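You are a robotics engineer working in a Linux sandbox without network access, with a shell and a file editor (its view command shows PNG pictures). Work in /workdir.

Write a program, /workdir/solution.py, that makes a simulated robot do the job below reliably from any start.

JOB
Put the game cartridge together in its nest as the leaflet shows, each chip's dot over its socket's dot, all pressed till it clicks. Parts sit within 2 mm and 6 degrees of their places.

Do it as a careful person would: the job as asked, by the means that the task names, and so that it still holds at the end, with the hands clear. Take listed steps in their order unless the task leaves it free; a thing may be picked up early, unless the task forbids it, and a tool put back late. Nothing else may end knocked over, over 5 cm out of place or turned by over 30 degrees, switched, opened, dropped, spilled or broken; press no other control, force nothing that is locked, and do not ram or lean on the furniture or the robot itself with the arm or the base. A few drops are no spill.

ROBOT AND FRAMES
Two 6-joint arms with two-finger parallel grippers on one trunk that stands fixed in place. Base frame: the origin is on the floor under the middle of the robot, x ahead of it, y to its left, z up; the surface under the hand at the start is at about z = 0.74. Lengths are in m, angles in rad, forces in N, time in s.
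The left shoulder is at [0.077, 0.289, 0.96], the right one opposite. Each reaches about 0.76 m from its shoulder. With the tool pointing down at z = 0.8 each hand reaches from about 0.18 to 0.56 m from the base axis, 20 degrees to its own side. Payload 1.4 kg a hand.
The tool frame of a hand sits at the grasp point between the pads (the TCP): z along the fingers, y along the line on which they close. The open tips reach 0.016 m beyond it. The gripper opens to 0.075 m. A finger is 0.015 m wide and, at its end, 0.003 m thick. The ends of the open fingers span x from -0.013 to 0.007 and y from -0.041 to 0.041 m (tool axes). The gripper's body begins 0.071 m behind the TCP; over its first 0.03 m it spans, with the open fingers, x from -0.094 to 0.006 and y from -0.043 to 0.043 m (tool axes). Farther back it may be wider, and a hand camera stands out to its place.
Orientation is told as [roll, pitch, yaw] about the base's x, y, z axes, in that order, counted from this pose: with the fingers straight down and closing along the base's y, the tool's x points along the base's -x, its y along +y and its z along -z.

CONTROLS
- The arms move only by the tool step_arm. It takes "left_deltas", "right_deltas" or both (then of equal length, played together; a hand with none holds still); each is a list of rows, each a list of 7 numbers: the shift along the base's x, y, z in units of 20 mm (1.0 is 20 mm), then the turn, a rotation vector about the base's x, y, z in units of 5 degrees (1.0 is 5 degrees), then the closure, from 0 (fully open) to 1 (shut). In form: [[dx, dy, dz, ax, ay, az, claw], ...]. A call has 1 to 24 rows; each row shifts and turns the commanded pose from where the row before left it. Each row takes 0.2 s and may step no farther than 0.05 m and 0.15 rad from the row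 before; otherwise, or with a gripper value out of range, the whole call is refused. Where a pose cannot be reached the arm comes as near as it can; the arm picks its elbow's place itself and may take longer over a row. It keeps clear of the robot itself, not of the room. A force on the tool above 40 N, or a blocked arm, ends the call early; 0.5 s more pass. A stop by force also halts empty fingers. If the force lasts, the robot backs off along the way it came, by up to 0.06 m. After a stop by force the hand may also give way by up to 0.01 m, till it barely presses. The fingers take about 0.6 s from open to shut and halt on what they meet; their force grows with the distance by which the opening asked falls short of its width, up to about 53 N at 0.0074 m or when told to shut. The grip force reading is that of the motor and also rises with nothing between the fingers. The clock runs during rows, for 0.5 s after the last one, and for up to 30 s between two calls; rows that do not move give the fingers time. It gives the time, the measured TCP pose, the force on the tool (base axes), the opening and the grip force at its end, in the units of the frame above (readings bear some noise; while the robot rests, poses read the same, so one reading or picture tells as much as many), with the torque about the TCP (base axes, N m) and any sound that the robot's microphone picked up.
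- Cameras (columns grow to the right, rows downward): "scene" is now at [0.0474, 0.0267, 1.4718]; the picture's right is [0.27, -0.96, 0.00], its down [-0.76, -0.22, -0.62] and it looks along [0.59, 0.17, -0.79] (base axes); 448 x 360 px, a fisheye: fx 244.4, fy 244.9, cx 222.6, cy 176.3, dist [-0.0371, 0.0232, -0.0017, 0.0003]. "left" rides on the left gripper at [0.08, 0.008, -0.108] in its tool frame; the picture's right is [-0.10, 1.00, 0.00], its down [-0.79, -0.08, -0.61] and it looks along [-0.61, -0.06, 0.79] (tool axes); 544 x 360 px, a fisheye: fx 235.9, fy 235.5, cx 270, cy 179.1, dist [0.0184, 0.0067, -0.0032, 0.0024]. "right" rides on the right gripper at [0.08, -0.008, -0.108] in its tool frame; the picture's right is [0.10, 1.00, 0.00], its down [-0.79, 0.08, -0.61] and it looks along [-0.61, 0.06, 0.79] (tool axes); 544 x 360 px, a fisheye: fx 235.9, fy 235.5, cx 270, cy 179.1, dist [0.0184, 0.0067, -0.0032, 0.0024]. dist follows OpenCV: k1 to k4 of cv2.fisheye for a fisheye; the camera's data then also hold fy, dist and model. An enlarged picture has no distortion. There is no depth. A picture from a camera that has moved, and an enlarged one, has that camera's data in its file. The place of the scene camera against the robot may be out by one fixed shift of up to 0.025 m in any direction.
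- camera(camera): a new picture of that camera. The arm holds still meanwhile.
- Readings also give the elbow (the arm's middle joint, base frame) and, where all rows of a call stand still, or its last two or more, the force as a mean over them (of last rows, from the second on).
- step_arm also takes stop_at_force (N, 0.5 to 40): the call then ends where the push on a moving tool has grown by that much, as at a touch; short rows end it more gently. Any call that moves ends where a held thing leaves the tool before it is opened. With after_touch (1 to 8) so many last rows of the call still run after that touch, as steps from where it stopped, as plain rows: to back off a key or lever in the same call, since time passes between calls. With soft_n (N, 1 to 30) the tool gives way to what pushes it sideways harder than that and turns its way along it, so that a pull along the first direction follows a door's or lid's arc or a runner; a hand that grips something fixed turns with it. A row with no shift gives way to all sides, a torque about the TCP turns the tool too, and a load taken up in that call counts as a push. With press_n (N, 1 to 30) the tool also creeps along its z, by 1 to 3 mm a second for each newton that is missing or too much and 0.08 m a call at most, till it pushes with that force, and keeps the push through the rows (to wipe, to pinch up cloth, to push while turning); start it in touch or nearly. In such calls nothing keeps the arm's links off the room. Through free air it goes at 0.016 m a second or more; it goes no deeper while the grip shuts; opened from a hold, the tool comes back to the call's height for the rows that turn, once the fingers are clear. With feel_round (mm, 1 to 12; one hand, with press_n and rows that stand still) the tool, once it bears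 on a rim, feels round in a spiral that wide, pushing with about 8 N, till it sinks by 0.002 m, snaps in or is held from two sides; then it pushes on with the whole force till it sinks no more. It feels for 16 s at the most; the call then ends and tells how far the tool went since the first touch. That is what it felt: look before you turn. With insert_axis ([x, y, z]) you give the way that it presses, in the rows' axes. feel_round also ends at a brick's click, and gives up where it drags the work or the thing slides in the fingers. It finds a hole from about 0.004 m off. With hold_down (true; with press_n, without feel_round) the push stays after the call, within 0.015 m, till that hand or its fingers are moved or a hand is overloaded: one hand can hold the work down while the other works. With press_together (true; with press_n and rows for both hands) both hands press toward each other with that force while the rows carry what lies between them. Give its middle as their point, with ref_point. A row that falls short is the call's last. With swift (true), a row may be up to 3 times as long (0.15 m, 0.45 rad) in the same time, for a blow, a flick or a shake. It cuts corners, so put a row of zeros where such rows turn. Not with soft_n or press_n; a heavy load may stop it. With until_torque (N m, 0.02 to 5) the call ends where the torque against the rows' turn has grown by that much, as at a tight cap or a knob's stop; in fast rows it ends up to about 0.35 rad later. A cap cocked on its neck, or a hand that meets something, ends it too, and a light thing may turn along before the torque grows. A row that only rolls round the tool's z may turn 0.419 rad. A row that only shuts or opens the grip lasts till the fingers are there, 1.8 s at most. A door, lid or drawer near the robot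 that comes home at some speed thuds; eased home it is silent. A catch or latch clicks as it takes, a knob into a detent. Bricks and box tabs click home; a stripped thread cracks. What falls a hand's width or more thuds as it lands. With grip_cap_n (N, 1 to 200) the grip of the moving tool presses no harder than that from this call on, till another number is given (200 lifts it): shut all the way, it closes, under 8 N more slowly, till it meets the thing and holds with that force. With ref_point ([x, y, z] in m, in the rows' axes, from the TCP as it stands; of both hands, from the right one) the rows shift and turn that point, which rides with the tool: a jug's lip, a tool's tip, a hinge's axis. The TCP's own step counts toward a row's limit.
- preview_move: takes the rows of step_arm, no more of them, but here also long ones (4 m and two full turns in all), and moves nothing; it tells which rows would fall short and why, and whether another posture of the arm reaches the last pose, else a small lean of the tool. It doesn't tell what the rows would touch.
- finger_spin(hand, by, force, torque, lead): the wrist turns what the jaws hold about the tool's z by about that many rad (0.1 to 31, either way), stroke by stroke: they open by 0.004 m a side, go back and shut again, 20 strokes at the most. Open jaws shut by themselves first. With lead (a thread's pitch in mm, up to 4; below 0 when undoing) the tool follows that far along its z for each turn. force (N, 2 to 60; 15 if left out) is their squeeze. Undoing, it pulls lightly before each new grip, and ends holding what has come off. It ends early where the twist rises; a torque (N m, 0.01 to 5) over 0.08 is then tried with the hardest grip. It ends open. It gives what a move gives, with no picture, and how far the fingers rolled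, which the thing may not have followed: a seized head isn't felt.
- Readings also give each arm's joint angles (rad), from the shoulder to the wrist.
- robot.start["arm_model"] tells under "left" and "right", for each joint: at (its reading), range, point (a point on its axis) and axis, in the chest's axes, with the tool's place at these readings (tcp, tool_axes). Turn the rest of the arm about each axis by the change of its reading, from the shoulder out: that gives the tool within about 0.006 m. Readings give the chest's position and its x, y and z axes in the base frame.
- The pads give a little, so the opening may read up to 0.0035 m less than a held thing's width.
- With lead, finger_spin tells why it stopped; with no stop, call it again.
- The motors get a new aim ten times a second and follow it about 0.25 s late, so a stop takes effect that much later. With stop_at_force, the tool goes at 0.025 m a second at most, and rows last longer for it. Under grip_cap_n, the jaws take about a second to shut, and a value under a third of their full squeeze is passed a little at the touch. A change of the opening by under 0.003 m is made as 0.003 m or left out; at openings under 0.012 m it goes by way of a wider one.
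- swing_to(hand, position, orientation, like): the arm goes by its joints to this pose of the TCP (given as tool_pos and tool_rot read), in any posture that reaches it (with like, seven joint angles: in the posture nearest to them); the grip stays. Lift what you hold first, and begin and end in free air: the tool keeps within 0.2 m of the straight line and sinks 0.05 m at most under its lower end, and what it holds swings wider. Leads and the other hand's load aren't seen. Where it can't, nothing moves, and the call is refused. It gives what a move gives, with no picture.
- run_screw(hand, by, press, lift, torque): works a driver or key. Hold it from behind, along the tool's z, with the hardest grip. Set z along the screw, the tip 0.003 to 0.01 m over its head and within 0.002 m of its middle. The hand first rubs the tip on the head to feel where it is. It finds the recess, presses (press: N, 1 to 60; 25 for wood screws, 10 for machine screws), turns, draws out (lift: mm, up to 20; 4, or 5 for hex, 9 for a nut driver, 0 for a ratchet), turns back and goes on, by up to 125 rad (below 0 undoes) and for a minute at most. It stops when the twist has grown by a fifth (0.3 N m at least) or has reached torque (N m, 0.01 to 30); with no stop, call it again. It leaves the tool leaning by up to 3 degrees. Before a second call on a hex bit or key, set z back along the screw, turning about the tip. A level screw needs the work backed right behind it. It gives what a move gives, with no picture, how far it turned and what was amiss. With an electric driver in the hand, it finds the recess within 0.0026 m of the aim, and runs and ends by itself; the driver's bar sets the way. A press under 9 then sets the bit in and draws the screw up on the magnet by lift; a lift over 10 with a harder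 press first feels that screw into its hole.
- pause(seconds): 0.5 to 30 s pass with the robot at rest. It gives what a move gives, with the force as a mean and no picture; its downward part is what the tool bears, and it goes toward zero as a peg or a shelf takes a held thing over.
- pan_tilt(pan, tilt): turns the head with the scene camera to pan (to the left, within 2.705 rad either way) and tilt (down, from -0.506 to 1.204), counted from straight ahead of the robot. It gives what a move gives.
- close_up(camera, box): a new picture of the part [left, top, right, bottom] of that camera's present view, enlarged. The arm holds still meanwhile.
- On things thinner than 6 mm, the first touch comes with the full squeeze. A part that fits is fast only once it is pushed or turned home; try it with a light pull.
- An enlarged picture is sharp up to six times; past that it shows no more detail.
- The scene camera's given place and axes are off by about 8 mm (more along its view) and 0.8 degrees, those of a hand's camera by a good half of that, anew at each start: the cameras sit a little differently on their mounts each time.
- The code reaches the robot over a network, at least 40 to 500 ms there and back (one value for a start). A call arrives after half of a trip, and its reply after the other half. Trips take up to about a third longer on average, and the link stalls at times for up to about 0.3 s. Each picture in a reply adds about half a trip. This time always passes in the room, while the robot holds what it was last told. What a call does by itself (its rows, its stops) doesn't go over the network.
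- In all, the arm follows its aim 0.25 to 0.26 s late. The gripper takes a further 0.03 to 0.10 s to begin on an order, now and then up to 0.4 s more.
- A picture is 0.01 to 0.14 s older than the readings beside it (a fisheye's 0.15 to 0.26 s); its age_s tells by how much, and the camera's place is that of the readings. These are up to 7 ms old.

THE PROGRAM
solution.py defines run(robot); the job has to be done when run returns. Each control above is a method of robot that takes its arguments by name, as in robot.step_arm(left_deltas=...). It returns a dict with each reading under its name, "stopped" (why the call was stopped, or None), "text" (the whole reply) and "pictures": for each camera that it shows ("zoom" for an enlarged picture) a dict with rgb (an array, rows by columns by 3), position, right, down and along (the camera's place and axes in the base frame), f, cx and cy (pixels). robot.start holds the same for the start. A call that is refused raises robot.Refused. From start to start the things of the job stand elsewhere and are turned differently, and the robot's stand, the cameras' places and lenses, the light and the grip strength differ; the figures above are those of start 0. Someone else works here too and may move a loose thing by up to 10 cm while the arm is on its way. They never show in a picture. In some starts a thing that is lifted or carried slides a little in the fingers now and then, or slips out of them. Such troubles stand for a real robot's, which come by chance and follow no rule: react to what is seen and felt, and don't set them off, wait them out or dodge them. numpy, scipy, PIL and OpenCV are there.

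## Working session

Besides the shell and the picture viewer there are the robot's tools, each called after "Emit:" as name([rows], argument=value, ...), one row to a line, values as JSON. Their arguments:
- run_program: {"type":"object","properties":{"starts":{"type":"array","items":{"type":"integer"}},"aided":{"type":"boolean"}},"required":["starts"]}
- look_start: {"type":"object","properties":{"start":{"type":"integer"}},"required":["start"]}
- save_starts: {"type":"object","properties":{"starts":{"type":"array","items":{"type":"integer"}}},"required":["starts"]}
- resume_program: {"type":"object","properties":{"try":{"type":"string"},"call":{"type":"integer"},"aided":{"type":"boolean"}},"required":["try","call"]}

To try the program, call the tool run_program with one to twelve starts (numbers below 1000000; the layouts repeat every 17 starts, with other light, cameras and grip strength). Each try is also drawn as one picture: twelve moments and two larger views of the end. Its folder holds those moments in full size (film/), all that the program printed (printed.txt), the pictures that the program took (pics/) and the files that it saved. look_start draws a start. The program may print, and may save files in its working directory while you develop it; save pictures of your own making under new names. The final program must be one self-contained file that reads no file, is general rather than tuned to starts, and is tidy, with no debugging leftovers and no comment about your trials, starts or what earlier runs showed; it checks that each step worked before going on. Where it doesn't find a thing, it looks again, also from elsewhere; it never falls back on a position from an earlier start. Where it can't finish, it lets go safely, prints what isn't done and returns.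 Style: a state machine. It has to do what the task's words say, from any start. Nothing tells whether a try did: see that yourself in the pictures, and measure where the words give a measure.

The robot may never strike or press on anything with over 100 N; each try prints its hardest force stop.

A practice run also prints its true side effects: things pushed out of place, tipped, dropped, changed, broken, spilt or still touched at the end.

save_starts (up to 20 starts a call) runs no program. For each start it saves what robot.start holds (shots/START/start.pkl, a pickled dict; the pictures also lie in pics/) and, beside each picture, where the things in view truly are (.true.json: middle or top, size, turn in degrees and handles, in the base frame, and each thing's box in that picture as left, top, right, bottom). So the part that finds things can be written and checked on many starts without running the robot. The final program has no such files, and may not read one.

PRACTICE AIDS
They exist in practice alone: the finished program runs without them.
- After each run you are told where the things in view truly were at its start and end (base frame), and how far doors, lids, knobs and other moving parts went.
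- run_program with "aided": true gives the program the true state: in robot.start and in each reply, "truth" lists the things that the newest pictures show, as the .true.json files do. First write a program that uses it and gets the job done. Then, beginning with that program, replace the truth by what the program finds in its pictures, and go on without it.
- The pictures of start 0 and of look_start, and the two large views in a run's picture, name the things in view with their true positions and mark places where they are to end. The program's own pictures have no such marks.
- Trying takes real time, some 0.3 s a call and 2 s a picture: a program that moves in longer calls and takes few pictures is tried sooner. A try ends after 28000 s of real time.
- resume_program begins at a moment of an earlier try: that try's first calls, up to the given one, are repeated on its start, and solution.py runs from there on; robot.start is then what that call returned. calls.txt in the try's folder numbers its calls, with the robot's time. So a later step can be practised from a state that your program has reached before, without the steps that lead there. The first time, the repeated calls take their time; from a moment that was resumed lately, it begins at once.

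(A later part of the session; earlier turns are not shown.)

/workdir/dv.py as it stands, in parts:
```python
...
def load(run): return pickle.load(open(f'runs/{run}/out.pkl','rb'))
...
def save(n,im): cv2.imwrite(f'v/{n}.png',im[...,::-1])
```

View /workdir/start0/pics/000_scene.png

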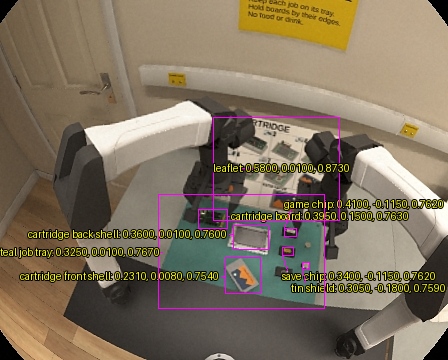

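```bash
cd /workdir; ls v; cat m_board.py m_small.py m_front.py; cat mont.py; ls runs/004_start0/pics | head -50; cat runs/005_start0/printed.txt | head -60; cat solution.py | tail -50
```

```text
a.png
b.png
scenes.png
from ba import *
par=dict(ox=0,oy=0,W=51,L=90,t=1.6,h1x=18,h1y=35,h2x=0,h2y=-39.5,ro=3.9,ri=2.6,zs=5,gx=13.5,gy=8.6,gw=20.5,gl=44,gs=7.62,sw=1.5,gsl=41,
 sx=-13.5,sy=13.5,sl=33,ssl=30.4,lx=-12.5,ly=-11.6,lw=12.8,ll=22.6,ls=3.81,lsl=20,dr=2,gdy=19.5,sdy=14,ldx=-9,zd=5.05,
 cx=13.5,cy=-28,cr=11.6,cz=3,stw=3.3,stl=12.4,stz=3.1,fx=-13.5,fy=-31,fw=15.3,fl=17.4,fz=3,iw=9,iz=5,gy0=38.6,gx0=23.5,gold=0)
def build(p,m):
    g=type('o',(),p)
    m.rect('pcb',g.ox,g.oy,g.W,g.L,g.t,0,2.5);m.solid(0,0,g.W,g.L,0,g.t)
    for k,(x,y) in enumerate([(g.h1x,g.h1y),(g.h2x,g.h2y)]):
        m.circ(f'ring{k}',x,y,g.ro,g.t,0);m.circ(f'hole{k}',x,y,g.ri,g.t,-1)
    for nm,x,y,w,l in[('game',g.gx,g.gy,g.gw,g.gl),('save',g.sx,g.sy,g.gw,g.sl),('lock',g.lx,g.ly,g.ll,g.lw)]:
        m.rect(nm,x,y,w,l,g.zs,0,2);m.solid(x,y,w,l,g.t,g.zs)
    for k in(-1,1):
        m.rect('gslot',g.gx+k*g.gs,g.gy,g.sw,g.gsl,g.zs,-1,.6);m.rect('sslot',g.sx+k*g.gs,g.sy,g.sw,g.ssl,g.zs,-1,.6);m.rect('lslot',g.lx,g.ly+k*g.ls,g.lsl,g.sw,g.zs,-1,.6)
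    m.circ('gd',g.gx,g.gy+g.gdy,g.dr,g.zd,1);m.circ('sd',g.sx,g.sy+g.sdy,g.dr,g.zd,1);m.circ('ld',g.lx+g.ldx,g.ly,g.dr,g.zd,1)
    m.circ('cell',g.cx,g.cy,g.cr,g.cz);m.rect('strip',g.cx,g.cy,g.stw,g.stl,g.stz,1,.5)
    m.rect('frame',g.fx,g.fy,g.fw,g.fl,g.fz,0,1.2);m.rect('ic',g.fx,g.fy,g.iw,g.iw,g.iz,-1);m.solid(g.fx,g.fy,g.iw,g.iw,g.t,g.iz);m.solid(g.fx,g.fy,g.fw,g.fl,g.t,g.fz)
    m.line('gold',(-g.gx0,g.gy0,g.t),(g.gx0,g.gy0,g.t),1)
    return m.done()
if __name__=='__main__':
    par.update(pickle.load(open('board.pkl','rb'))[0]);par.update(gs=7.62,ls=3.81,h1x=18,h1y=34,h2x=0,h2y=-40)
    o=load('004_start10');P=[p for p in o['pics'] if p['tag'].startswith('board')]
    B=mk(rv([0,0,np.pi]),[445,250,760]);par.update({k:par[k]-.2 for k in 'gx gy sx sy lx ly cx cy fx fy gy0 ox oy'.split()});m=build(par,M());V=[]
    for v in P:
        C0=np.linalg.inv(B)@campose(v['pic'])
        C=coarse(v['pic'],C0,m,100)
        C,q=refine(v['pic'],C,m);print(v['tag'],round(q,2),np.round(C[:3,3]-C0[:3,3],1),np.round(np.degrees(lg(C[:3,:3]@C0[:3,:3].T)),1));v['C']=C;V.append(v)
    free=[k for k in par if k not in('t','gold','gx0','h1y','h2y','h1x','h2x')]
    m,res,obs=adjust(build,par,free,V,(6,5,4,3,2,2,1.5))
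    pickle.dump((par,[(v['tag'],v['C']) for v in V]),open('board.pkl','wb'))
    sheet([V[i] for i in(1,2,4,5,6,8,9,12,13)],m)
from ba import *
import m_nest,os
npar=pickle.load(open('nest.pkl','rb'))[0]
for k in 't zr zb pz gz fz gzc'.split(): npar[k]-=.25
par=dict(pw=30,pl=52,pz=10,cz=17.3,bw=13.8,gl=40.6,sl=30.4,ll=20.3,lbw=6.3,glw=11.5,gll=31,glo=-2.8,slw=11.5,sll=21,slo=-2.8,dr=1.9,gd=17.7,sd=12.6,ld=7.7,
 cr=9.6,crz=12.2,shw=17.4,shl=19.4,shz=13,bkw=12,bkl=24,bkz=9,gx=0,gy=0,sx=0,sy=0,lx=0,ly=0,cx=0,cy=0,hx=0,hy=0,pinw=1.4,pino=8,pinz=16,lpino=4.2)
def build(p,m):
    g=type('o',(),p)
    for x in(50,-20,-90): m.rect('pad',x,-125,g.pw,g.pl,g.pz,0,2);m.solid(x,-125,g.pw,g.pl,0,g.pz)
    for nm,x,y,s,L,W,lw,ll,lo,d,n,po in[('g',50+g.gx,-125+g.gy,1,g.gl,g.bw,g.glw,g.gll,g.glo,g.gd,16,g.pino),('s',-20+g.sx,-125+g.sy,-1,g.sl,g.bw,g.slw,g.sll,g.slo,g.sd,12,g.pino),('l',-90+g.lx,-125+g.ly,-1,g.ll,g.lbw,0,0,0,g.ld,8,g.lpino)]:
        m.rect(nm+'body',x,y,W,L,g.cz);m.solid(x,y,W,L,g.pz+3,g.cz);m.circ(nm+'dot',x,y+s*d,g.dr,g.cz,1)
        if lw:m.rect(nm+'lab',x,y+s*lo,lw,ll,g.cz,1)
        for k in(-1,1):
            for i in range(n):
                yy=y+(i-(n-1)/2)*2.54
                m.line('pino',(x+k*po,yy-k*.5,g.pinz),(x+k*po,yy+k*.5,g.pinz),1,.1)
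                for e in(-1,1): m.line('pins',(x+k*(po-.4)+e*.3,yy+e*g.pinw/2,g.pinz),(x+k*(po-.4)-e*.3,yy+e*g.pinw/2,g.pinz),1,.1)
    m.circ('coin',15+g.cx,-190+g.cy,g.cr,g.crz)
    m.rect('shield',-55+g.hx,-190+g.hy,g.shw,g.shl,g.shz,0,1.2);m.solid(-55,-190,18,20,8.5,g.shz);m.rect('block',-55,-190,g.bkw,g.bkl,g.bkz,0,1.5)
    return m_nest.build(npar,m)
if __name__=='__main__':
    if os.path.exists('small.pkl'): par.update(pickle.load(open('small.pkl','rb'))[0])
    m=build(par,M());V=[];Cl={}
    P=load('004_start0')['pics'];W=np.linalg.inv(mk(np.eye(3),[360,10,748]))
    wide={}
    for v in P:
        if v['pic']['f']<600 and v['tag'].startswith('save'):
            C0=W@campose(v['pic']);C=coarse(v['pic'],C0,m,40);C,q=refine(v['pic'],C,m);v['C']=C;V.append(v);wide[v['tag'][4:]]=C@np.linalg.inv(C0);print(v['tag'],q)
    for v in P:
        if v['pic']['f']>600 and not v['tag'].startswith('nest'):
            nm=v['tag'].split('_')[0];C0=wide[v['tag'][len(nm):]]@W@campose(v['pic'])
            mm=build(par,M());U=proj(v['pic'],C0,mm.P);k=((U>-30)&(U<570)).all(1);mm.P,mm.D,mm.pol=mm.P[k],mm.D[k],mm.pol[k]
            C=coarse(v['pic'],C0,mm,72);C,q=refine(v['pic'],C,mm);v['C']=C;print(v['tag'],round(q,2));V.append(v)
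    free=[k for k in par if k not in('pz',)]
    m,res,obs=adjust(build,par,free,V,(9,8,7,6,5,4,3,2,2,1.5))
    pickle.dump((par,[(v['tag'],v['C']) for v in V]),open('small.pkl','wb'))
    sheet(V,m,cols=5,s=.75)
from ba import *
par=dict(W=58,L=100,t=12,lw=47,ll=66,ly=8,lx=0,lz=12,mx=14,my=-13,mr=4.2,ax=-10,bx=3,by=28,cx=-8,cy=17.5,dx=8.5,dy=1.3,ex=-6.5,ey=-13.5,fx=-1,bz=0)
def build(p,m):
    g=type('o',(),p)
    m.rect('out',0,0,g.W,g.L,g.t,0,2);m.solid(0,0,g.W,g.L,0,g.t)
    m.rect('lab',g.lx,g.ly,g.lw,g.ll,g.lz);m.circ('moon',g.mx,g.my,g.mr,g.lz,1)
    m.poly('hill',[(g.fx,g.ly-g.ll/2),(g.ex,g.ey),(g.dx,g.dy),(g.cx,g.cy),(g.bx,g.by),(g.ax,g.ly+g.ll/2)],g.lz,1,.7,False)
    return m.done()
if __name__=='__main__':
    m=build(par,M());V=[]
    for v in load('004_start10')['pics']:
        if not v['tag'].startswith('front'):continue
        best=(0,)
        for c,a in[((309,304),54),((290,239),57)]:
            C0=np.linalg.inv(mk(rv([0,0,np.radians(a)]),[*c,748]))@campose(v['pic']);C=coarse(v['pic'],C0,m,70)
            C,q=refine(v['pic'],C,m)
            if q>best[0]:best=q,C
        print(v['tag'],round(best[0],2));v['C']=best[1]
        if best[0]>.45:V.append(v)
    m,res,obs=adjust(build,par,[k for k in par if k not in('t','lw','bz','lz')],V,(6,5,4,3,2,2,1.5))
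    sheet(V,m,s=1)
import sys,glob
from PIL import Image, ImageDraw
def mont(files,out,cols=3,size=600):
    rows=(len(files)+cols-1)//cols
    W=Image.new('RGB',(size*cols,size*rows))
    for i,p in enumerate(files):
        im=Image.open(p).convert('RGB'); s=size/max(im.size)
        im=im.resize((int(im.size[0]*s),int(im.size[1]*s)),Image.LANCZOS)
        ImageDraw.Draw(im).text((3,3),p.split('/')[-1],fill=(255,0,255))
        W.paste(im,(size*(i%cols),size*(i//cols)))
    W.save(out)
if __name__=='__main__':
    mont(sys.argv[4:],sys.argv[1],int(sys.argv[2]),int(sys.argv[3]))
000_left.json
000_left.png
000_right.json
000_right.png
000_scene.json
000_scene.png
003_zoom.json
003_zoom.png
006_zoom.json
006_zoom.png
007_zoom.json
007_zoom.png
009_zoom.json
009_zoom.png
011_zoom.json
011_zoom.png
013_zoom.json
013_zoom.png
016_zoom.json
016_zoom.png
018_zoom.json
018_zoom.png
020_zoom.json
020_zoom.png
021_zoom.json
021_zoom.png
023_zoom.json
023_zoom.png
026_zoom.json
026_zoom.png
028_zoom.json
028_zoom.png
030_zoom.json
030_zoom.png
033_zoom.json
033_zoom.png
035_zoom.json
035_zoom.png
036_zoom.json
036_zoom.png
038_zoom.json
038_zoom.png
040_zoom.json
040_zoom.png
043_zoom.json
043_zoom.png
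045_zoom.json
045_zoom.png
048_zoom.json
048_zoom.png
left [0.3  0.36 0.95] err [ 0.2 -1.2  2.4] [0.1 0.4 1.2] F [0.6, -0.2, 1.2] None t 2.4
right [ 0.26 -0.08  0.85] err [ 1.6 -2.3  7.5] [-0.4 -0.5  0.6] F [-0.2, -0.5, 0.9] None t 4.0
right [ 0.3  -0.12  0.93] err [-3.3  3.8 -7.3] [ 0.3  0.9 -0.5] F [-1.0, 0.0, -1.5] None t 16.8
right [ 0.3  -0.07  0.93] err [ 0.4 -1.4  1.1] [-1.7  1.  -1.8] F [1.0, 0.7, 1.2] None t 20.0
left [0.3  0.06 0.87] err [-4.2  1.7  1.7] [-0.3  0.5 -1. ] F [-2.7, 1.9, 0.0] None t 22.9
left [0.3  0.06 0.87] err [-0.7 -0.1  2.7] [-0.9 -0.1  2.4] F [-3.1, 3.3, -1.0] None t 26.5
left [0.3  0.06 0.87] err [0.6 0.8 2.8] [-0.9  0.2 42.6] F [-1.6, 1.7, 0.2] None t 29.2
left [0.3  0.06 0.87] err [0.3 0.6 2.8] [-0.8  0.3 42.2] F [-2.6, 3.2, -0.6] None t 32.0
left [0.3  0.06 0.87] err [-1.6  0.4 -3.8] [ 0.6  1.2 18.1] F [2.8, -2.7, -0.5] None t 37.9
        n=int(max(1,np.ceil(np.linalg.norm(d)/v),np.ceil(np.linalg.norm(w)/.14)))
        r=s.play(h,[mk(rv(w*(i+1)/n)@c[:3,:3],c[:3,3]+d*(i+1)/n) for i in range(n)],g,**kw)
        M=read(r,h)
        print(h,np.round(T[:3,3],4),'err',np.round((M[:3,3]-T[:3,3])*1e3,1),np.round(np.degrees(lg(M[:3,:3]@T[:3,:3].T)),1),'F',r[h+'_wrist_force'],r['stopped'],'t',r['time_s'])
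        return r
    def cam(s,h):
        y=.008 if h=='left' else -.008;k=1 if h=='left' else -1
        C=mk(Rot.from_matrix(np.array([[-.1*k,1,0],[-.79,-.08*k,-.61],[-.61,-.06*k,.79]]).T).as_matrix(),[.08,y,-.108])
        return read(s.r,h)@C
    def shot(s,tag,h,p=None,rad=.05,box=None):
        if p is not None:
            C=s.cam(h);x=C[:3,:3].T@(np.array(p)-C[:3,3]);r=np.hypot(x[0],x[1]);th=np.arctan2(r,x[2])
            u=np.array([270,179])+236*th*x[:2]/r;a=236*rad/np.linalg.norm(x)
            box=[int(max(0,u[0]-a)),int(max(0,u[1]-a)),int(min(544,u[0]+a)),int(min(360,u[1]+a))]
        try: r=s.robot.close_up(camera=h,box=box) if box else s.robot.camera(camera=h)
        except Exception as e: print('refused',tag,box,e);return
        s.pics.append(dict(tag=tag,hand=h,box=box,read=s.r,pic=list(r['pictures'].values())[0],truth=r.get('truth')))
    def save(s): pickle.dump(dict(log=s.log,pics=s.pics,start=s.robot.start),open('out.pkl','wb'))
def run(robot):
    D=Dev(robot)
    T={t['name']:np.array(t['centre']) for t in robot.start['truth']}
    N=T['save chip']+[.02,.125,-.002]
    def rest(h,n=3,g=None): D.play(h,[D.cmd[h]]*n,g)
    D.go('right',tool([.3,-.4,.95]))
    h='left';k=D.kin[h]
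    D.go(h,tool([N[0],N[1],.83],-40,0));rest(h)
    q0,e=k.ik(D.cmd[h],D.q(h))
    mode={.11:0,.06:1,.01:2}[round(N[1],2)]
    def show(a,q):
        print(a,np.round((D.q(h)-q0)*1e3).astype(int),np.round((q-D.q(h))*1e3).astype(int),D.r[h+'_wrist_force'])
        D.shot(f'{a}',h,box=[170,20,370,220])
    sg=np.array([1,1,1,1,1,1])
    if mode==0:   # re-approach
        for a in list(range(20))+[19]*4:
            q=q0+a*1e-3
            D.play(h,[k.fk(q-sg*x) for x in(.04,.08,.08,.06,.04,.02,0,0,0)]);show(a,q)
    if mode==1:   # creep
        D.play(h,[k.fk(q0-sg*x) for x in(.04,.08,.08,.06,.04,.02,0,0,0)])
        for a in range(30):
            q=q0+a*1e-3;D.play(h,[k.fk(q)]*2);show(a,q)
    if mode==2:   # dither
        amp=np.array([10,24,15,16,14,14])*1e-3
        for a in list(range(20))+[19]*4:
            q=q0+a*1e-3
            D.play(h,[k.fk(q+amp*(-1)**i*x) for i,x in enumerate(np.linspace(2.2,.6,17))]+[k.fk(q)]*2);show(a,q)
        r=robot.preview_move(left_deltas=[[0,0,0,0,0,0,0]]);print(r['text'])
        r=robot.preview_move(left_deltas=[[20,0,0,0,0,0,0]]);print(r['text'])
        r=robot.swing_to(hand='left',position=[.3,.2,.9],orientation=[0,0,.5]);print(r['text'])
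        D.cmd[h]=tool([.3,.2,.9],np.degrees(.5));rest(h);print(D.r['text'][:200])
    D.save()
```

```bash
cd /workdir; python3 -c "
from dv import *
for run in ['003_start0','004_start0','004_start10','005_start0','002_start10']:
    try:
        o=load(run); print(run,[(p['tag'],p['hand'],p['pic']['rgb'].shape[0]) for p in o['pics']])
    except Exception as e: print(run,e)
"; cat shots/0/pics/*scene.true.json 2>/dev/null | head -c 3000; ls shots/0 shots/0/pics
```

```text
003_start0 list indices must be integers or slices, not str
004_start0 [('game_0_-15', 'right', 544), ('save_0_-15', 'right', 544), ('save_0_-15', 'right', 544), ('lock_0_-15', 'right', 544), ('shield_0_-15', 'right', 544), ('coin_0_-15', 'right', 544), ('nest_0_-15', 'right', 544), ('game_0_25', 'right', 544), ('save_0_25', 'right', 544), ('save_0_25', 'right', 544), ('lock_0_25', 'right', 544), ('shield_0_25', 'right', 544), ('coin_0_25', 'right', 544), ('nest_0_25', 'right', 544), ('game_70_0', 'right', 544), ('save_70_0', 'right', 544), ('save_70_0', 'right', 544), ('lock_70_0', 'right', 544), ('shield_70_0', 'right', 544), ('coin_70_0', 'right', 544), ('nest_70_0', 'right', 544), ('game_-60_0', 'right', 544), ('save_-60_0', 'right', 544), ('save_-60_0', 'right', 544), ('lock_-60_0', 'right', 544), ('shield_-60_0', 'right', 544), ('coin_-60_0', 'right', 544), ('nest_-60_0', 'right', 544)]
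004_start10 [('board_0_-15', 'left', 544), ('board-1_0_-15', 'left', 544), ('board1_0_-15', 'left', 544), ('nest_0_-15', 'left', 544), ('front_0_-15', 'left', 544), ('board_0_25', 'left', 544), ('board-1_0_25', 'left', 544), ('board1_0_25', 'left', 544), ('nest_0_25', 'left', 544), ('front_0_25', 'left', 544), ('board_0_42', 'left', 544), ('nest_0_42', 'left', 544), ('board_60_0', 'left', 544), ('board-1_60_0', 'left', 544), ('board1_60_0', 'left', 544), ('nest_60_0', 'left', 544), ('front_60_0', 'left', 544), ('board_-80_0', 'left', 544), ('board-1_-80_0', 'left', 544), ('board1_-80_0', 'left', 544), ('nest_-80_0', 'left', 544), ('front_-80_0', 'left', 544), ('board_-80_35', 'left', 544), ('nest_-80_35', 'left', 544), ('front_-80_35', 'left', 544), ('board_-130_0', 'left', 544), ('board-1_-130_0', 'left', 544), ('board1_-130_0', 'left', 544), ('nest_-130_0', 'left', 544), ('front_-130_0', 'left', 544)]
005_start0 [('own_0', 'right', 544), ('tip_0', 'right', 544), ('own_0.33', 'right', 544), ('tip_0.33', 'right', 544), ('own_0.66', 'right', 544), ('tip_0.66', 'right', 544), ('own_0.85', 'right', 544), ('tip_0.85', 'right', 544), ('own_1', 'right', 544), ('tip_1', 'right', 544), ('other_0_0.6', 'right', 544), ('othertip_0_0.6', 'right', 544), ('other_-45_0.6', 'right', 544), ('othertip_-45_0.6', 'right', 544), ('other_-90_0.6', 'right', 544), ('othertip_-90_0.6', 'right', 544), ('other_-90_1', 'right', 544), ('othertip_-90_1', 'right', 544), ('other_60_0.6', 'right', 544), ('othertip_60_0.6', 'right', 544)]
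002_start10 'pics'
{"time_s": 0.0, "things": [{"name": "cartridge board", "centre": [0.395, 0.15, 0.763], "size": [0.09, 0.051, 0.006], "yaw": 90.0, "tilt": 0, "foot_top_z": [0.76, 0.766], "box": [198, 209, 227, 228]}, {"name": "game chip", "centre": [0.41, -0.115, 0.762], "size": [0.041, 0.016, 0.007], "yaw": -90.0, "tilt": 0, "foot_top_z": [0.758, 0.765], "box": [284, 228, 296, 236]}, {"name": "save chip", "centre": [0.34, -0.115, 0.762], "size": [0.03, 0.016, 0.007], "yaw": 90.0, "tilt": 0, "foot_top_z": [0.758, 0.765], "box": [282, 247, 293, 255]}, {"name": "lock chip", "centre": [0.27, -0.115, 0.762], "size": [0.009, 0.02, 0.007], "yaw": 0.0, "tilt": 0, "foot_top_z": [0.758, 0.765]}, {"name": "coin cell", "centre": [0.375, -0.18, 0.759], "size": [0.02, 0.02, 0.003], "yaw": -90.0, "tilt": 0, "foot_top_z": [0.757, 0.76]}, {"name": "tin shield", "centre": [0.305, -0.18, 0.759], "size": [0.02, 0.018, 0.005], "yaw": -90.0, "tilt": 0, "foot_top_z": [0.756, 0.761], "box": [302, 262, 309, 269]}, {"name": "cartridge front shell", "centre": [0.231, 0.008, 0.754], "size": [0.1, 0.058, 0.012], "yaw": 46.0, "tilt": 0, "foot_top_z": [0.748, 0.76], "box": [225, 257, 260, 293]}, {"name": "cartridge back shell", "centre": [0.36, 0.01, 0.76], "size": [0.1, 0.058, 0.012], "yaw": -90.0, "tilt": 0, "foot_top_z": [0.754, 0.765], "box": [233, 225, 268, 249]}, {"name": "teal job tray", "centre": [0.325, 0.01, 0.767], "size": [0.48, 0.3, 0.054], "yaw": -90.0, "tilt": 0, "foot_top_z": [0.74, 0.794], "box": [158, 194, 324, 308]}, {"name": "leaflet", "centre": [0.58, 0.01, 0.873], "size": [0.42, 0.193, 0.265], "yaw": -90.0, "tilt": 0, "foot_top_z": [0.74, 1.005], "box": [213, 117, 339, 220]}]}shots/0:
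pics
start.pkl

shots/0/pics:
000_left.json
000_left.png
000_left.true.json
000_right.json
000_right.png
000_right.true.json
000_scene.json
000_scene.png
000_scene.true.json
```

```bash
cd /workdir; cat > sh.py <<'E'
import sys
from dv import *
def sheet(ims,cols,size,name='a',tags=None):
    out=[]
    for k,im in enumerate(ims):
        s=size/max(im.shape[:2]);a=cv2.resize(im,None,fx=s,fy=s,interpolation=cv2.INTER_AREA if s<1 else cv2.INTER_CUBIC)
        b=np.zeros((size,size,3),np.uint8);b[:a.shape[0],:a.shape[1]]=a[:size,:size]
        if tags: cv2.putText(b,str(tags[k]),(3,14),0,.5,(255,0,255),1)
        out.append(b)
    while len(out)%cols: out.append(out[0]*0)
    save(name,np.vstack([np.hstack(out[i:i+cols]) for i in range(0,len(out),cols)]))
if __name__=='__main__':
    P=load(sys.argv[1])['pics'];cols=int(sys.argv[2]);size=int(sys.argv[3]);ix=eval('np.r_['+sys.argv[4]+']') if len(sys.argv)>4 else range(len(P))
    ix=[i for i in ix if i<len(P)]
    sheet([(255*(P[i]['pic']['rgb']/255.)**.8).astype(np.uint8) for i in ix],cols,size,'a',[f"{i} {P[i]['tag']}" for i in ix])
E
python3 sh.py 005_start0 4 440 0,2,4,6,8,1,5,9,11,13,15,19; cp v/a.png v/b.png; python3 sh.py 004_start0 4 440 0,1,3,4,5,6,7,9,14,17,18,19
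```

```text
(no output)
```

View /workdir/v/b.png

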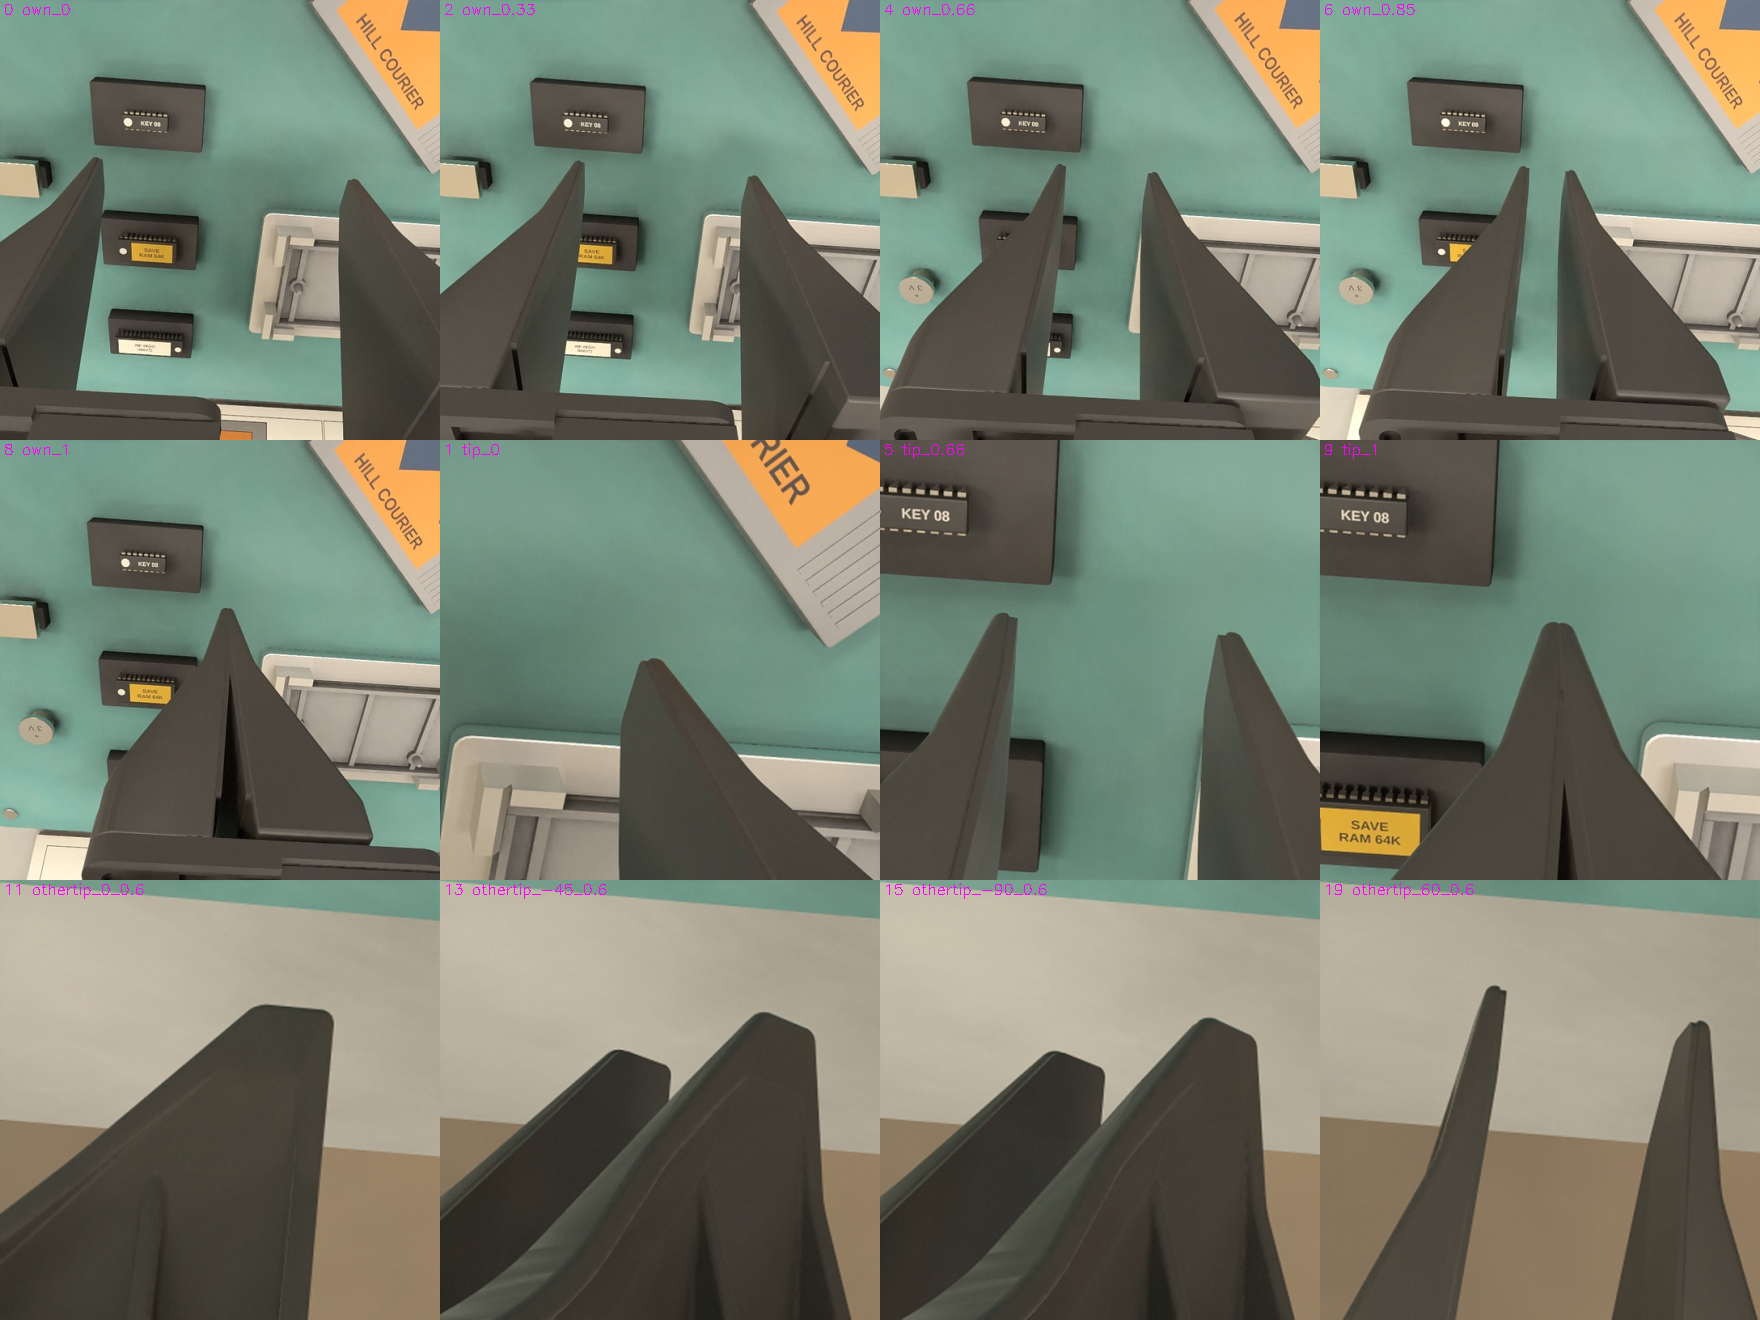

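View /workdir/v/a.png

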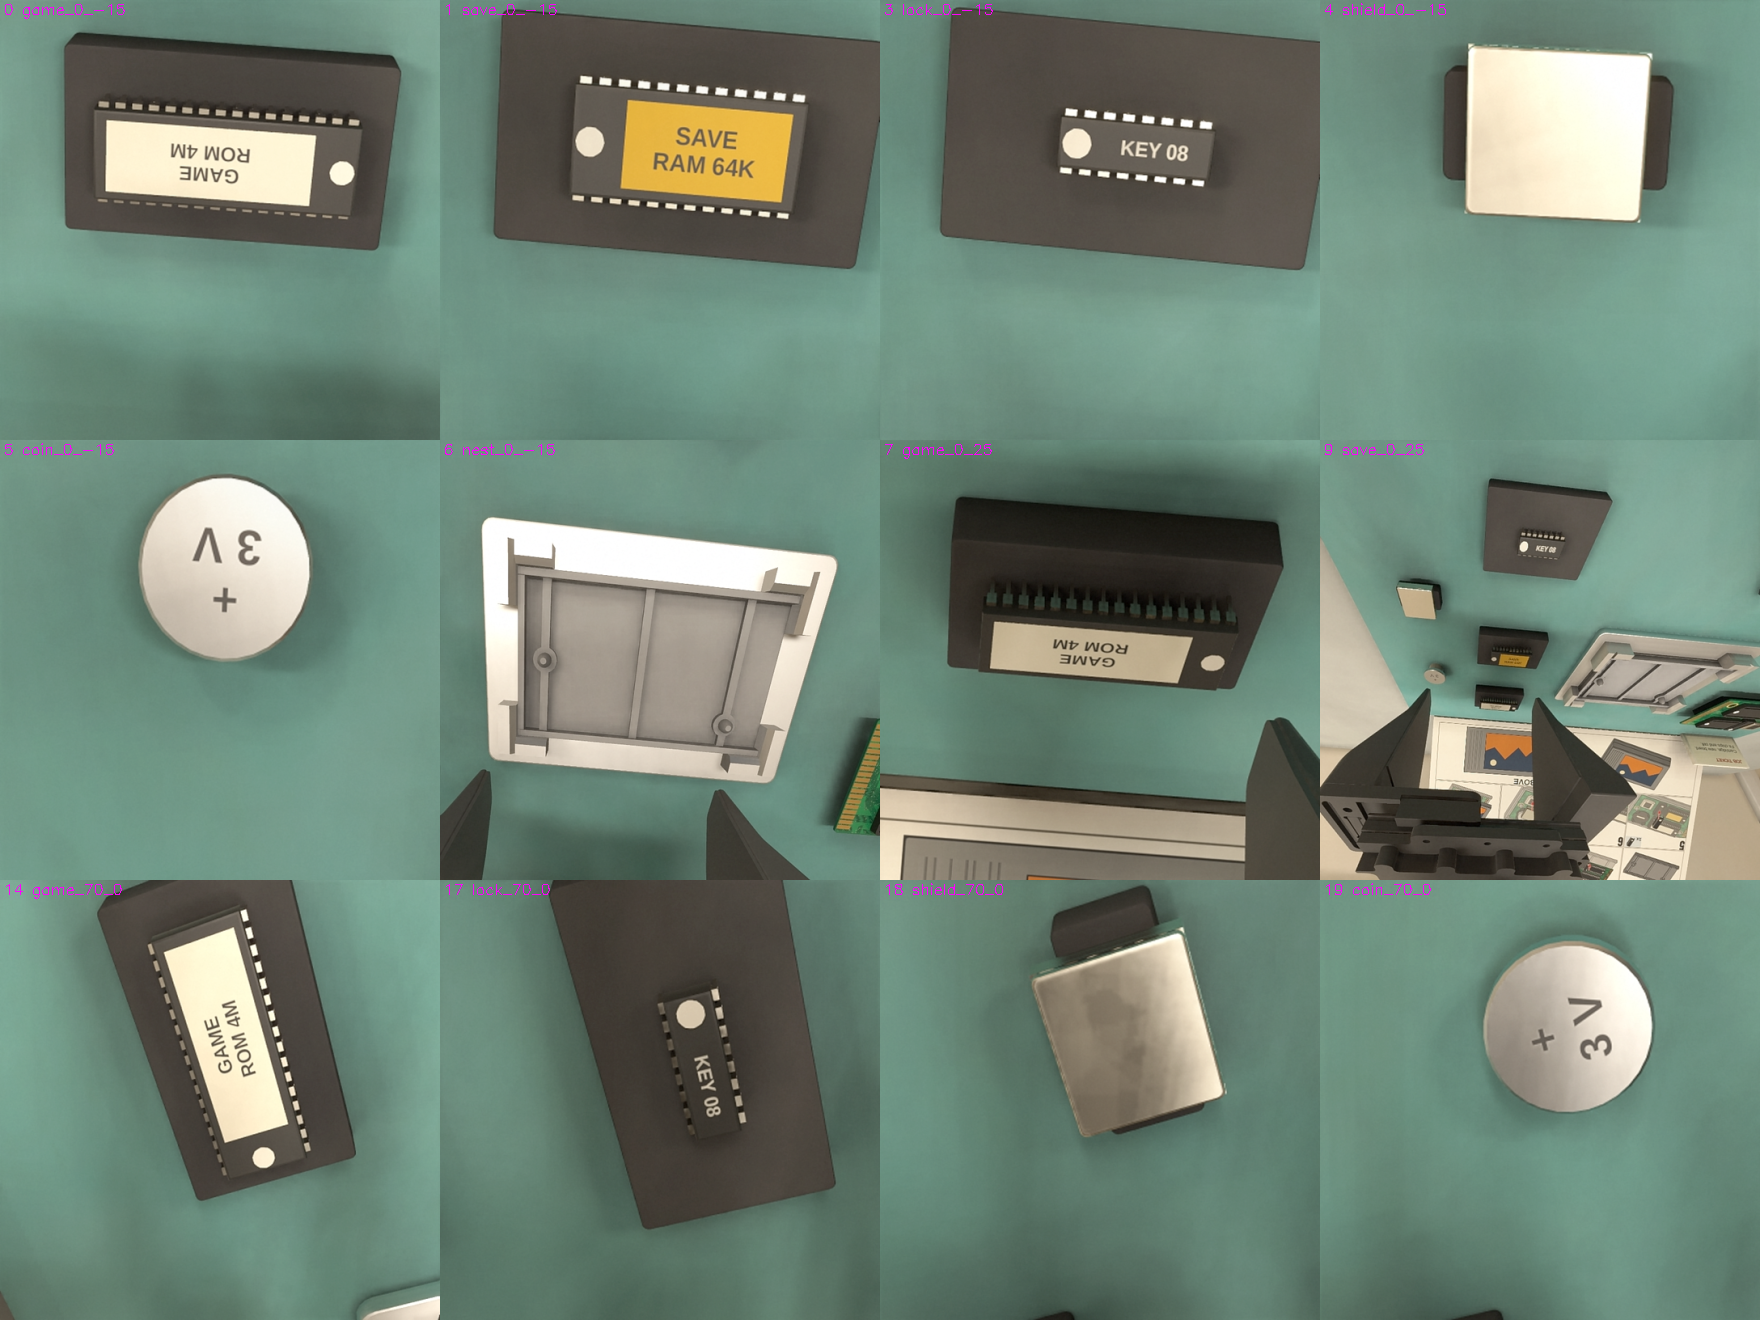

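```bash
cd /workdir; python3 an2.py | grep -v coin; python3 sh.py 004_start10 4 440 0,5,10,12,17,22,25,4; python3 - <<'E'
from dv import *
o=load('005_start0')
for p in o['pics'][:10]:
    print(p['tag'],p['box'],p['read']['right_gripper_width'],round(p['pic']['f'],1),p['pic']['cx'],p['pic']['cy'],list(p['pic'].keys()) if p['tag']=='own_0' else '')
print(o['log'][-1][3]['text'])
print(o['log'][-1][3].keys())
E
sed -n 1,12p runs/005_start0/calls.txt | cut -c1-200
```

```text
[0.55969327 0.29461761 1.54063493 1.30634011 1.57079633 0.55969327] [0.61504989 1.2774509  0.49669982 1.55646674 1.44454074 0.58212179] [ 0.50433253  0.56037528  1.56994827  0.83993934  1.53734748 -0.19092649]
NEST (0.36, 0.01)
   board                  l-90:-40..50    l0:-20..50      l90:-40..10                                     r0:30..50       r90:25..50      
   nest                   l-90:-20..50    l0:-15..50                                                      r0:-15..50      r90:-15..50     
   game                   l-90:20..50     l0:20..50                                       r-90:-40..0     r0:-15..50      r90:-30..50     
   save                   l-90:5..50      l0:5..50                                        r-90:-40..-10   r0:-30..50      r90:-40..50     
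   lock   l-180:-40..0    l-90:0..50      l0:-15..50                                      r-90:-40..-25   r0:-40..50      r90:-40..50     
   shld   l-180:-40..0    l-90:20..50     l0:25..50                                       r-90:-40..5     r0:-40..50      r90:-40..50     
NEST (0.36, 0.11)
   board                  l-90:-40..50    l0:-25..50      l90:-40..35                                                     r90:45..50      
   nest                   l-90:-40..50    l0:-25..50      l90:-40..-10                                    r0:10..50       r90:10..50      
   game                   l-90:-5..50     l0:-5..50                                                       r0:-10..50      r90:-10..50     
   save                   l-90:-15..50    l0:-20..50                                                      r0:-20..50      r90:-20..50     
   lock   l-180:-40..-15  l-90:-20..50    l0:-30..50                      r-180:-40..-20                  r0:-35..50      r90:-25..50     
   shld   l-180:-40..-20  l-90:-5..50     l0:-15..50                                      r-90:-40..-40   r0:-35..50      r90:-35..50     
NEST (0.36, -0.04)
   board                  l-90:-30..50    l0:-20..50      l90:-40..-5                                     r0:15..50       r90:15..50      
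   nest                   l-90:-10..50    l0:-10..50                                                      r0:-20..50      r90:-25..50     
   game                   l-90:30..50     l0:40..50                                       r-90:-40..15    r0:-20..50      r90:-40..50     
   save   l-180:-40..-15  l-90:20..50     l0:25..50                                       r-90:-40..5     r0:-30..50      r90:-40..50     
   lock   l-180:-40..10   l-90:10..50     l0:5..50                                        r-90:-40..0     r0:-40..50      r90:-40..50     
   shld                   l-90:30..50                                                     r-90:-40..20    r0:-40..40      r90:-40..50     
NEST (0.41, 0.11)
   board                  l-90:-40..50    l0:-15..50      l90:-40..40                                                                     
   nest                   l-90:-30..50    l0:-15..50      l90:-40..0                                      r0:20..50       r90:20..50      
   game                   l-90:10..50     l0:10..50                                                       r0:5..50        r90:0..50       
   save                   l-90:-10..50    l0:-10..50                                                      r0:-10..50      r90:-15..50     
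   lock                   l-90:-20..50    l0:-20..50                                                      r0:-25..50      r90:-25..50     
   shld                   l-90:0..50      l0:0..50                                        r-90:-40..-25   r0:-25..50      r90:-30..50     
NEST (0.46, 0.11)
   board                  l-90:-40..50    l0:-5..50       l90:-40..40                                                                     
   nest                   l-90:-20..50    l0:-5..50       l90:-40..5                                      r0:30..50       r90:30..50      
   game                   l-90:25..50     l0:20..50                                       r-90:-40..-25   r0:15..50       r90:20..50      
   save                   l-90:5..50      l0:5..50                                                        r0:0..50        r90:-5..50      
   lock                   l-90:-10..50    l0:-10..50                                                      r0:-15..50      r90:-20..50     
   shld                   l-90:10..50     l0:10..50                                       r-90:-40..-15   r0:-15..50      r90:-25..50     
NEST (0.46, -0.04)
   board                  l-90:-10..50    l0:0..50        l90:-40..10                                     r0:35..50       r90:40..50      
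   nest                   l-90:15..50     l0:15..50                                       r-90:-40..-20   r0:0..50        r90:-5..50      
   game                                                                                   r-90:-40..25    r0:0..50        r90:-20..50     
   save                   l-90:35..50     l0:45..50                                       r-90:-40..20    r0:-15..50      r90:-40..50     
   lock                   l-90:25..50     l0:30..50                                       r-90:-40..10    r0:-25..50      r90:-40..50     
   shld                   l-90:45..50                                                     r-90:-40..30    r0:-25..50      r90:-40..50     
NEST (0.46, 0.06)
   board                  l-90:-35..50    l0:-5..50       l90:-40..30                                                                     
   nest                   l-90:-10..50    l0:0..50        l90:-40..-10                                    r0:20..50       r90:20..50      
   game                   l-90:35..50     l0:30..50                                       r-90:-40..0     r0:10..50       r90:5..50       
   save                   l-90:15..50     l0:15..50                                       r-90:-40..-15   r0:-10..50      r90:-15..50     
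   lock                   l-90:0..50      l0:0..50                                        r-90:-40..-30   r0:-20..50      r90:-25..50     
   shld                   l-90:20..50     l0:25..50                                       r-90:-40..5     r0:-20..50      r90:-35..50     
NEST (0.51, -0.09)
   board                  l-90:25..50     l0:20..50       l90:-40..-5                                     r0:35..50       r90:45..50      
   nest                   l-90:40..50     l0:35..50                                       r-90:-40..5     r0:5..50        r90:0..50       
   game                                                                                   r-90:-40..20    r0:10..50       r90:0..50       
   save                                                                                   r-90:-40..35    r0:-5..50       r90:-40..50     
   lock                   l-90:45..50                                                     r-90:-40..30    r0:-20..50      r90:-40..50     
   shld                                                                                   r-90:-40..45    r0:-15..50      r90:-40..50     
NEST (0.51, 0.01)
   board                  l-90:5..50      l0:10..50       l90:-40..15                                                                     
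   nest                   l-90:20..50     l0:15..50       l90:-40..-30                                    r0:20..50       r90:25..50      
   game                                                                                   r-90:-40..0     r0:15..50       r90:20..50      
   save                   l-90:40..50     l0:40..50                                       r-90:-40..10    r0:0..50        r90:-15..50     
   lock                   l-90:20..50     l0:25..50                                       r-90:-40..0     r0:-15..50      r90:-30..50     
   shld                   l-90:45..50     l0:50..50                                       r-90:-40..25    r0:-10..50      r90:-40..50     
NEST (0.51, 0.06)
   board                  l-90:-10..50    l0:5..50        l90:-40..25                                                                     
   nest                   l-90:10..50     l0:10..50       l90:-40..-5                                     r0:30..50       r90:35..50      
   game                                   l0:40..50                                       r-90:-40..-10   r0:20..50       r90:30..50      
   save                   l-90:30..50     l0:25..50                                       r-90:-40..-5    r0:5..50        r90:0..50       
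   lock                   l-90:10..50     l0:10..50                                       r-90:-40..-15   r0:-10..50      r90:-20..50     
   shld                   l-90:35..50     l0:35..50                                       r-90:-40..10    r0:-10..50      r90:-25..50     
own_0 [170, 70, 370, 270] 0.0751 560.6 271.8 299.5 ['position', 'right', 'down', 'along', 'f', 'cx', 'cy', 'age_s', 'rgb']
tip_0 [290, 105, 380, 195] 0.0751 1254.4 -106.7 445.6 
own_0.33 [170, 70, 370, 270] 0.05 560.6 271.8 299.5 
tip_0.33 [290, 105, 380, 195] 0.05 1254.4 -106.7 445.6 
own_0.66 [170, 70, 370, 270] 0.0252 560.6 271.8 299.5 
tip_0.66 [225, 105, 315, 195] 0.0252 1366.5 271.8 449.5 
own_0.85 [170, 70, 370, 270] 0.0111 560.6 271.8 299.5 
tip_0.85 [225, 105, 315, 195] 0.0111 1366.5 271.8 449.5 
own_1 [170, 70, 370, 270] 0.0 560.6 271.8 299.5 
tip_1 [225, 105, 315, 195] 0.0 1366.5 271.8 449.5 
time_s: 39.3
left_tool_pos: [0.2989, 0.0603, 0.8662]
left_tool_rot: [0.023, -0.003, 1.373]
left_wrist_force: [2.1, -2.6, -0.7]
left_mean force: [2.52, -2.03, -0.29]
left_moment: [-0.02, 0.05, 0.0]
left_gripper_width: 0.03
left_finger_force: 0.1
left_joint angles: [0.667, 0.279, 0.0, 1.97, 0.913, 1.564, 2.042]
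left_elbow: [0.1329, 0.2431, 1.2139]
right_tool_pos: [0.3, -0.0705, 0.9314]
right_tool_rot: [0.007, -0.864, 1.56]
right_wrist_force: [-0.2, 0.7, 1.4]
right_mean force: [0.48, 1.01, 0.8]
right_moment: [-0.04, 0.03, -0.04]
right_gripper_width: 0.0747
right_finger_force: 0.2
right_joint angles: [0.503, -0.075, 0.0, 2.234, 0.468, 0.843, -0.86]
right_elbow: [0.0601, -0.3001, 1.2229]
left joints allow a turn about the tool's z of: [2.094, 0.0]
chest position: [-0.0002, 0.0, 0.9601]
chest axes: [[1.0, 0.0, 0.0], [0.0, 1.0, 0.0], [0.0, 0.0, 1.0]]
head pan, tilt: [0.278, 0.904]
dict_keys(['stopped', 'text', 'time_s', 'left_tool_pos', 'left_tool_rot', 'left_wrist_force', 'left_mean force', 'left_moment', 'left_gripper_width', 'left_finger_force', 'left_joint angles', 'left_elbow', 'right_tool_pos', 'right_tool_rot', 'right_wrist_force', 'right_mean force', 'right_moment', 'right_gripper_width', 'right_finger_force', 'right_joint angles', 'right_elbow', "left joints allow a turn about the tool's z of", 'chest position', 'chest axes', 'head pan, tilt', 'truth', 'pictures'])
1 2.4 s step_arm
2 4.0 s step_arm
3 5.7 s step_arm
4 5.8 s close_up
5 6.0 s close_up
6 7.9 s step_arm
7 8.0 s close_up
8 8.2 s close_up
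9 10.5 s step_arm
10 10.7 s close_up
11 10.8 s close_up
12 12.8 s step_arm
```

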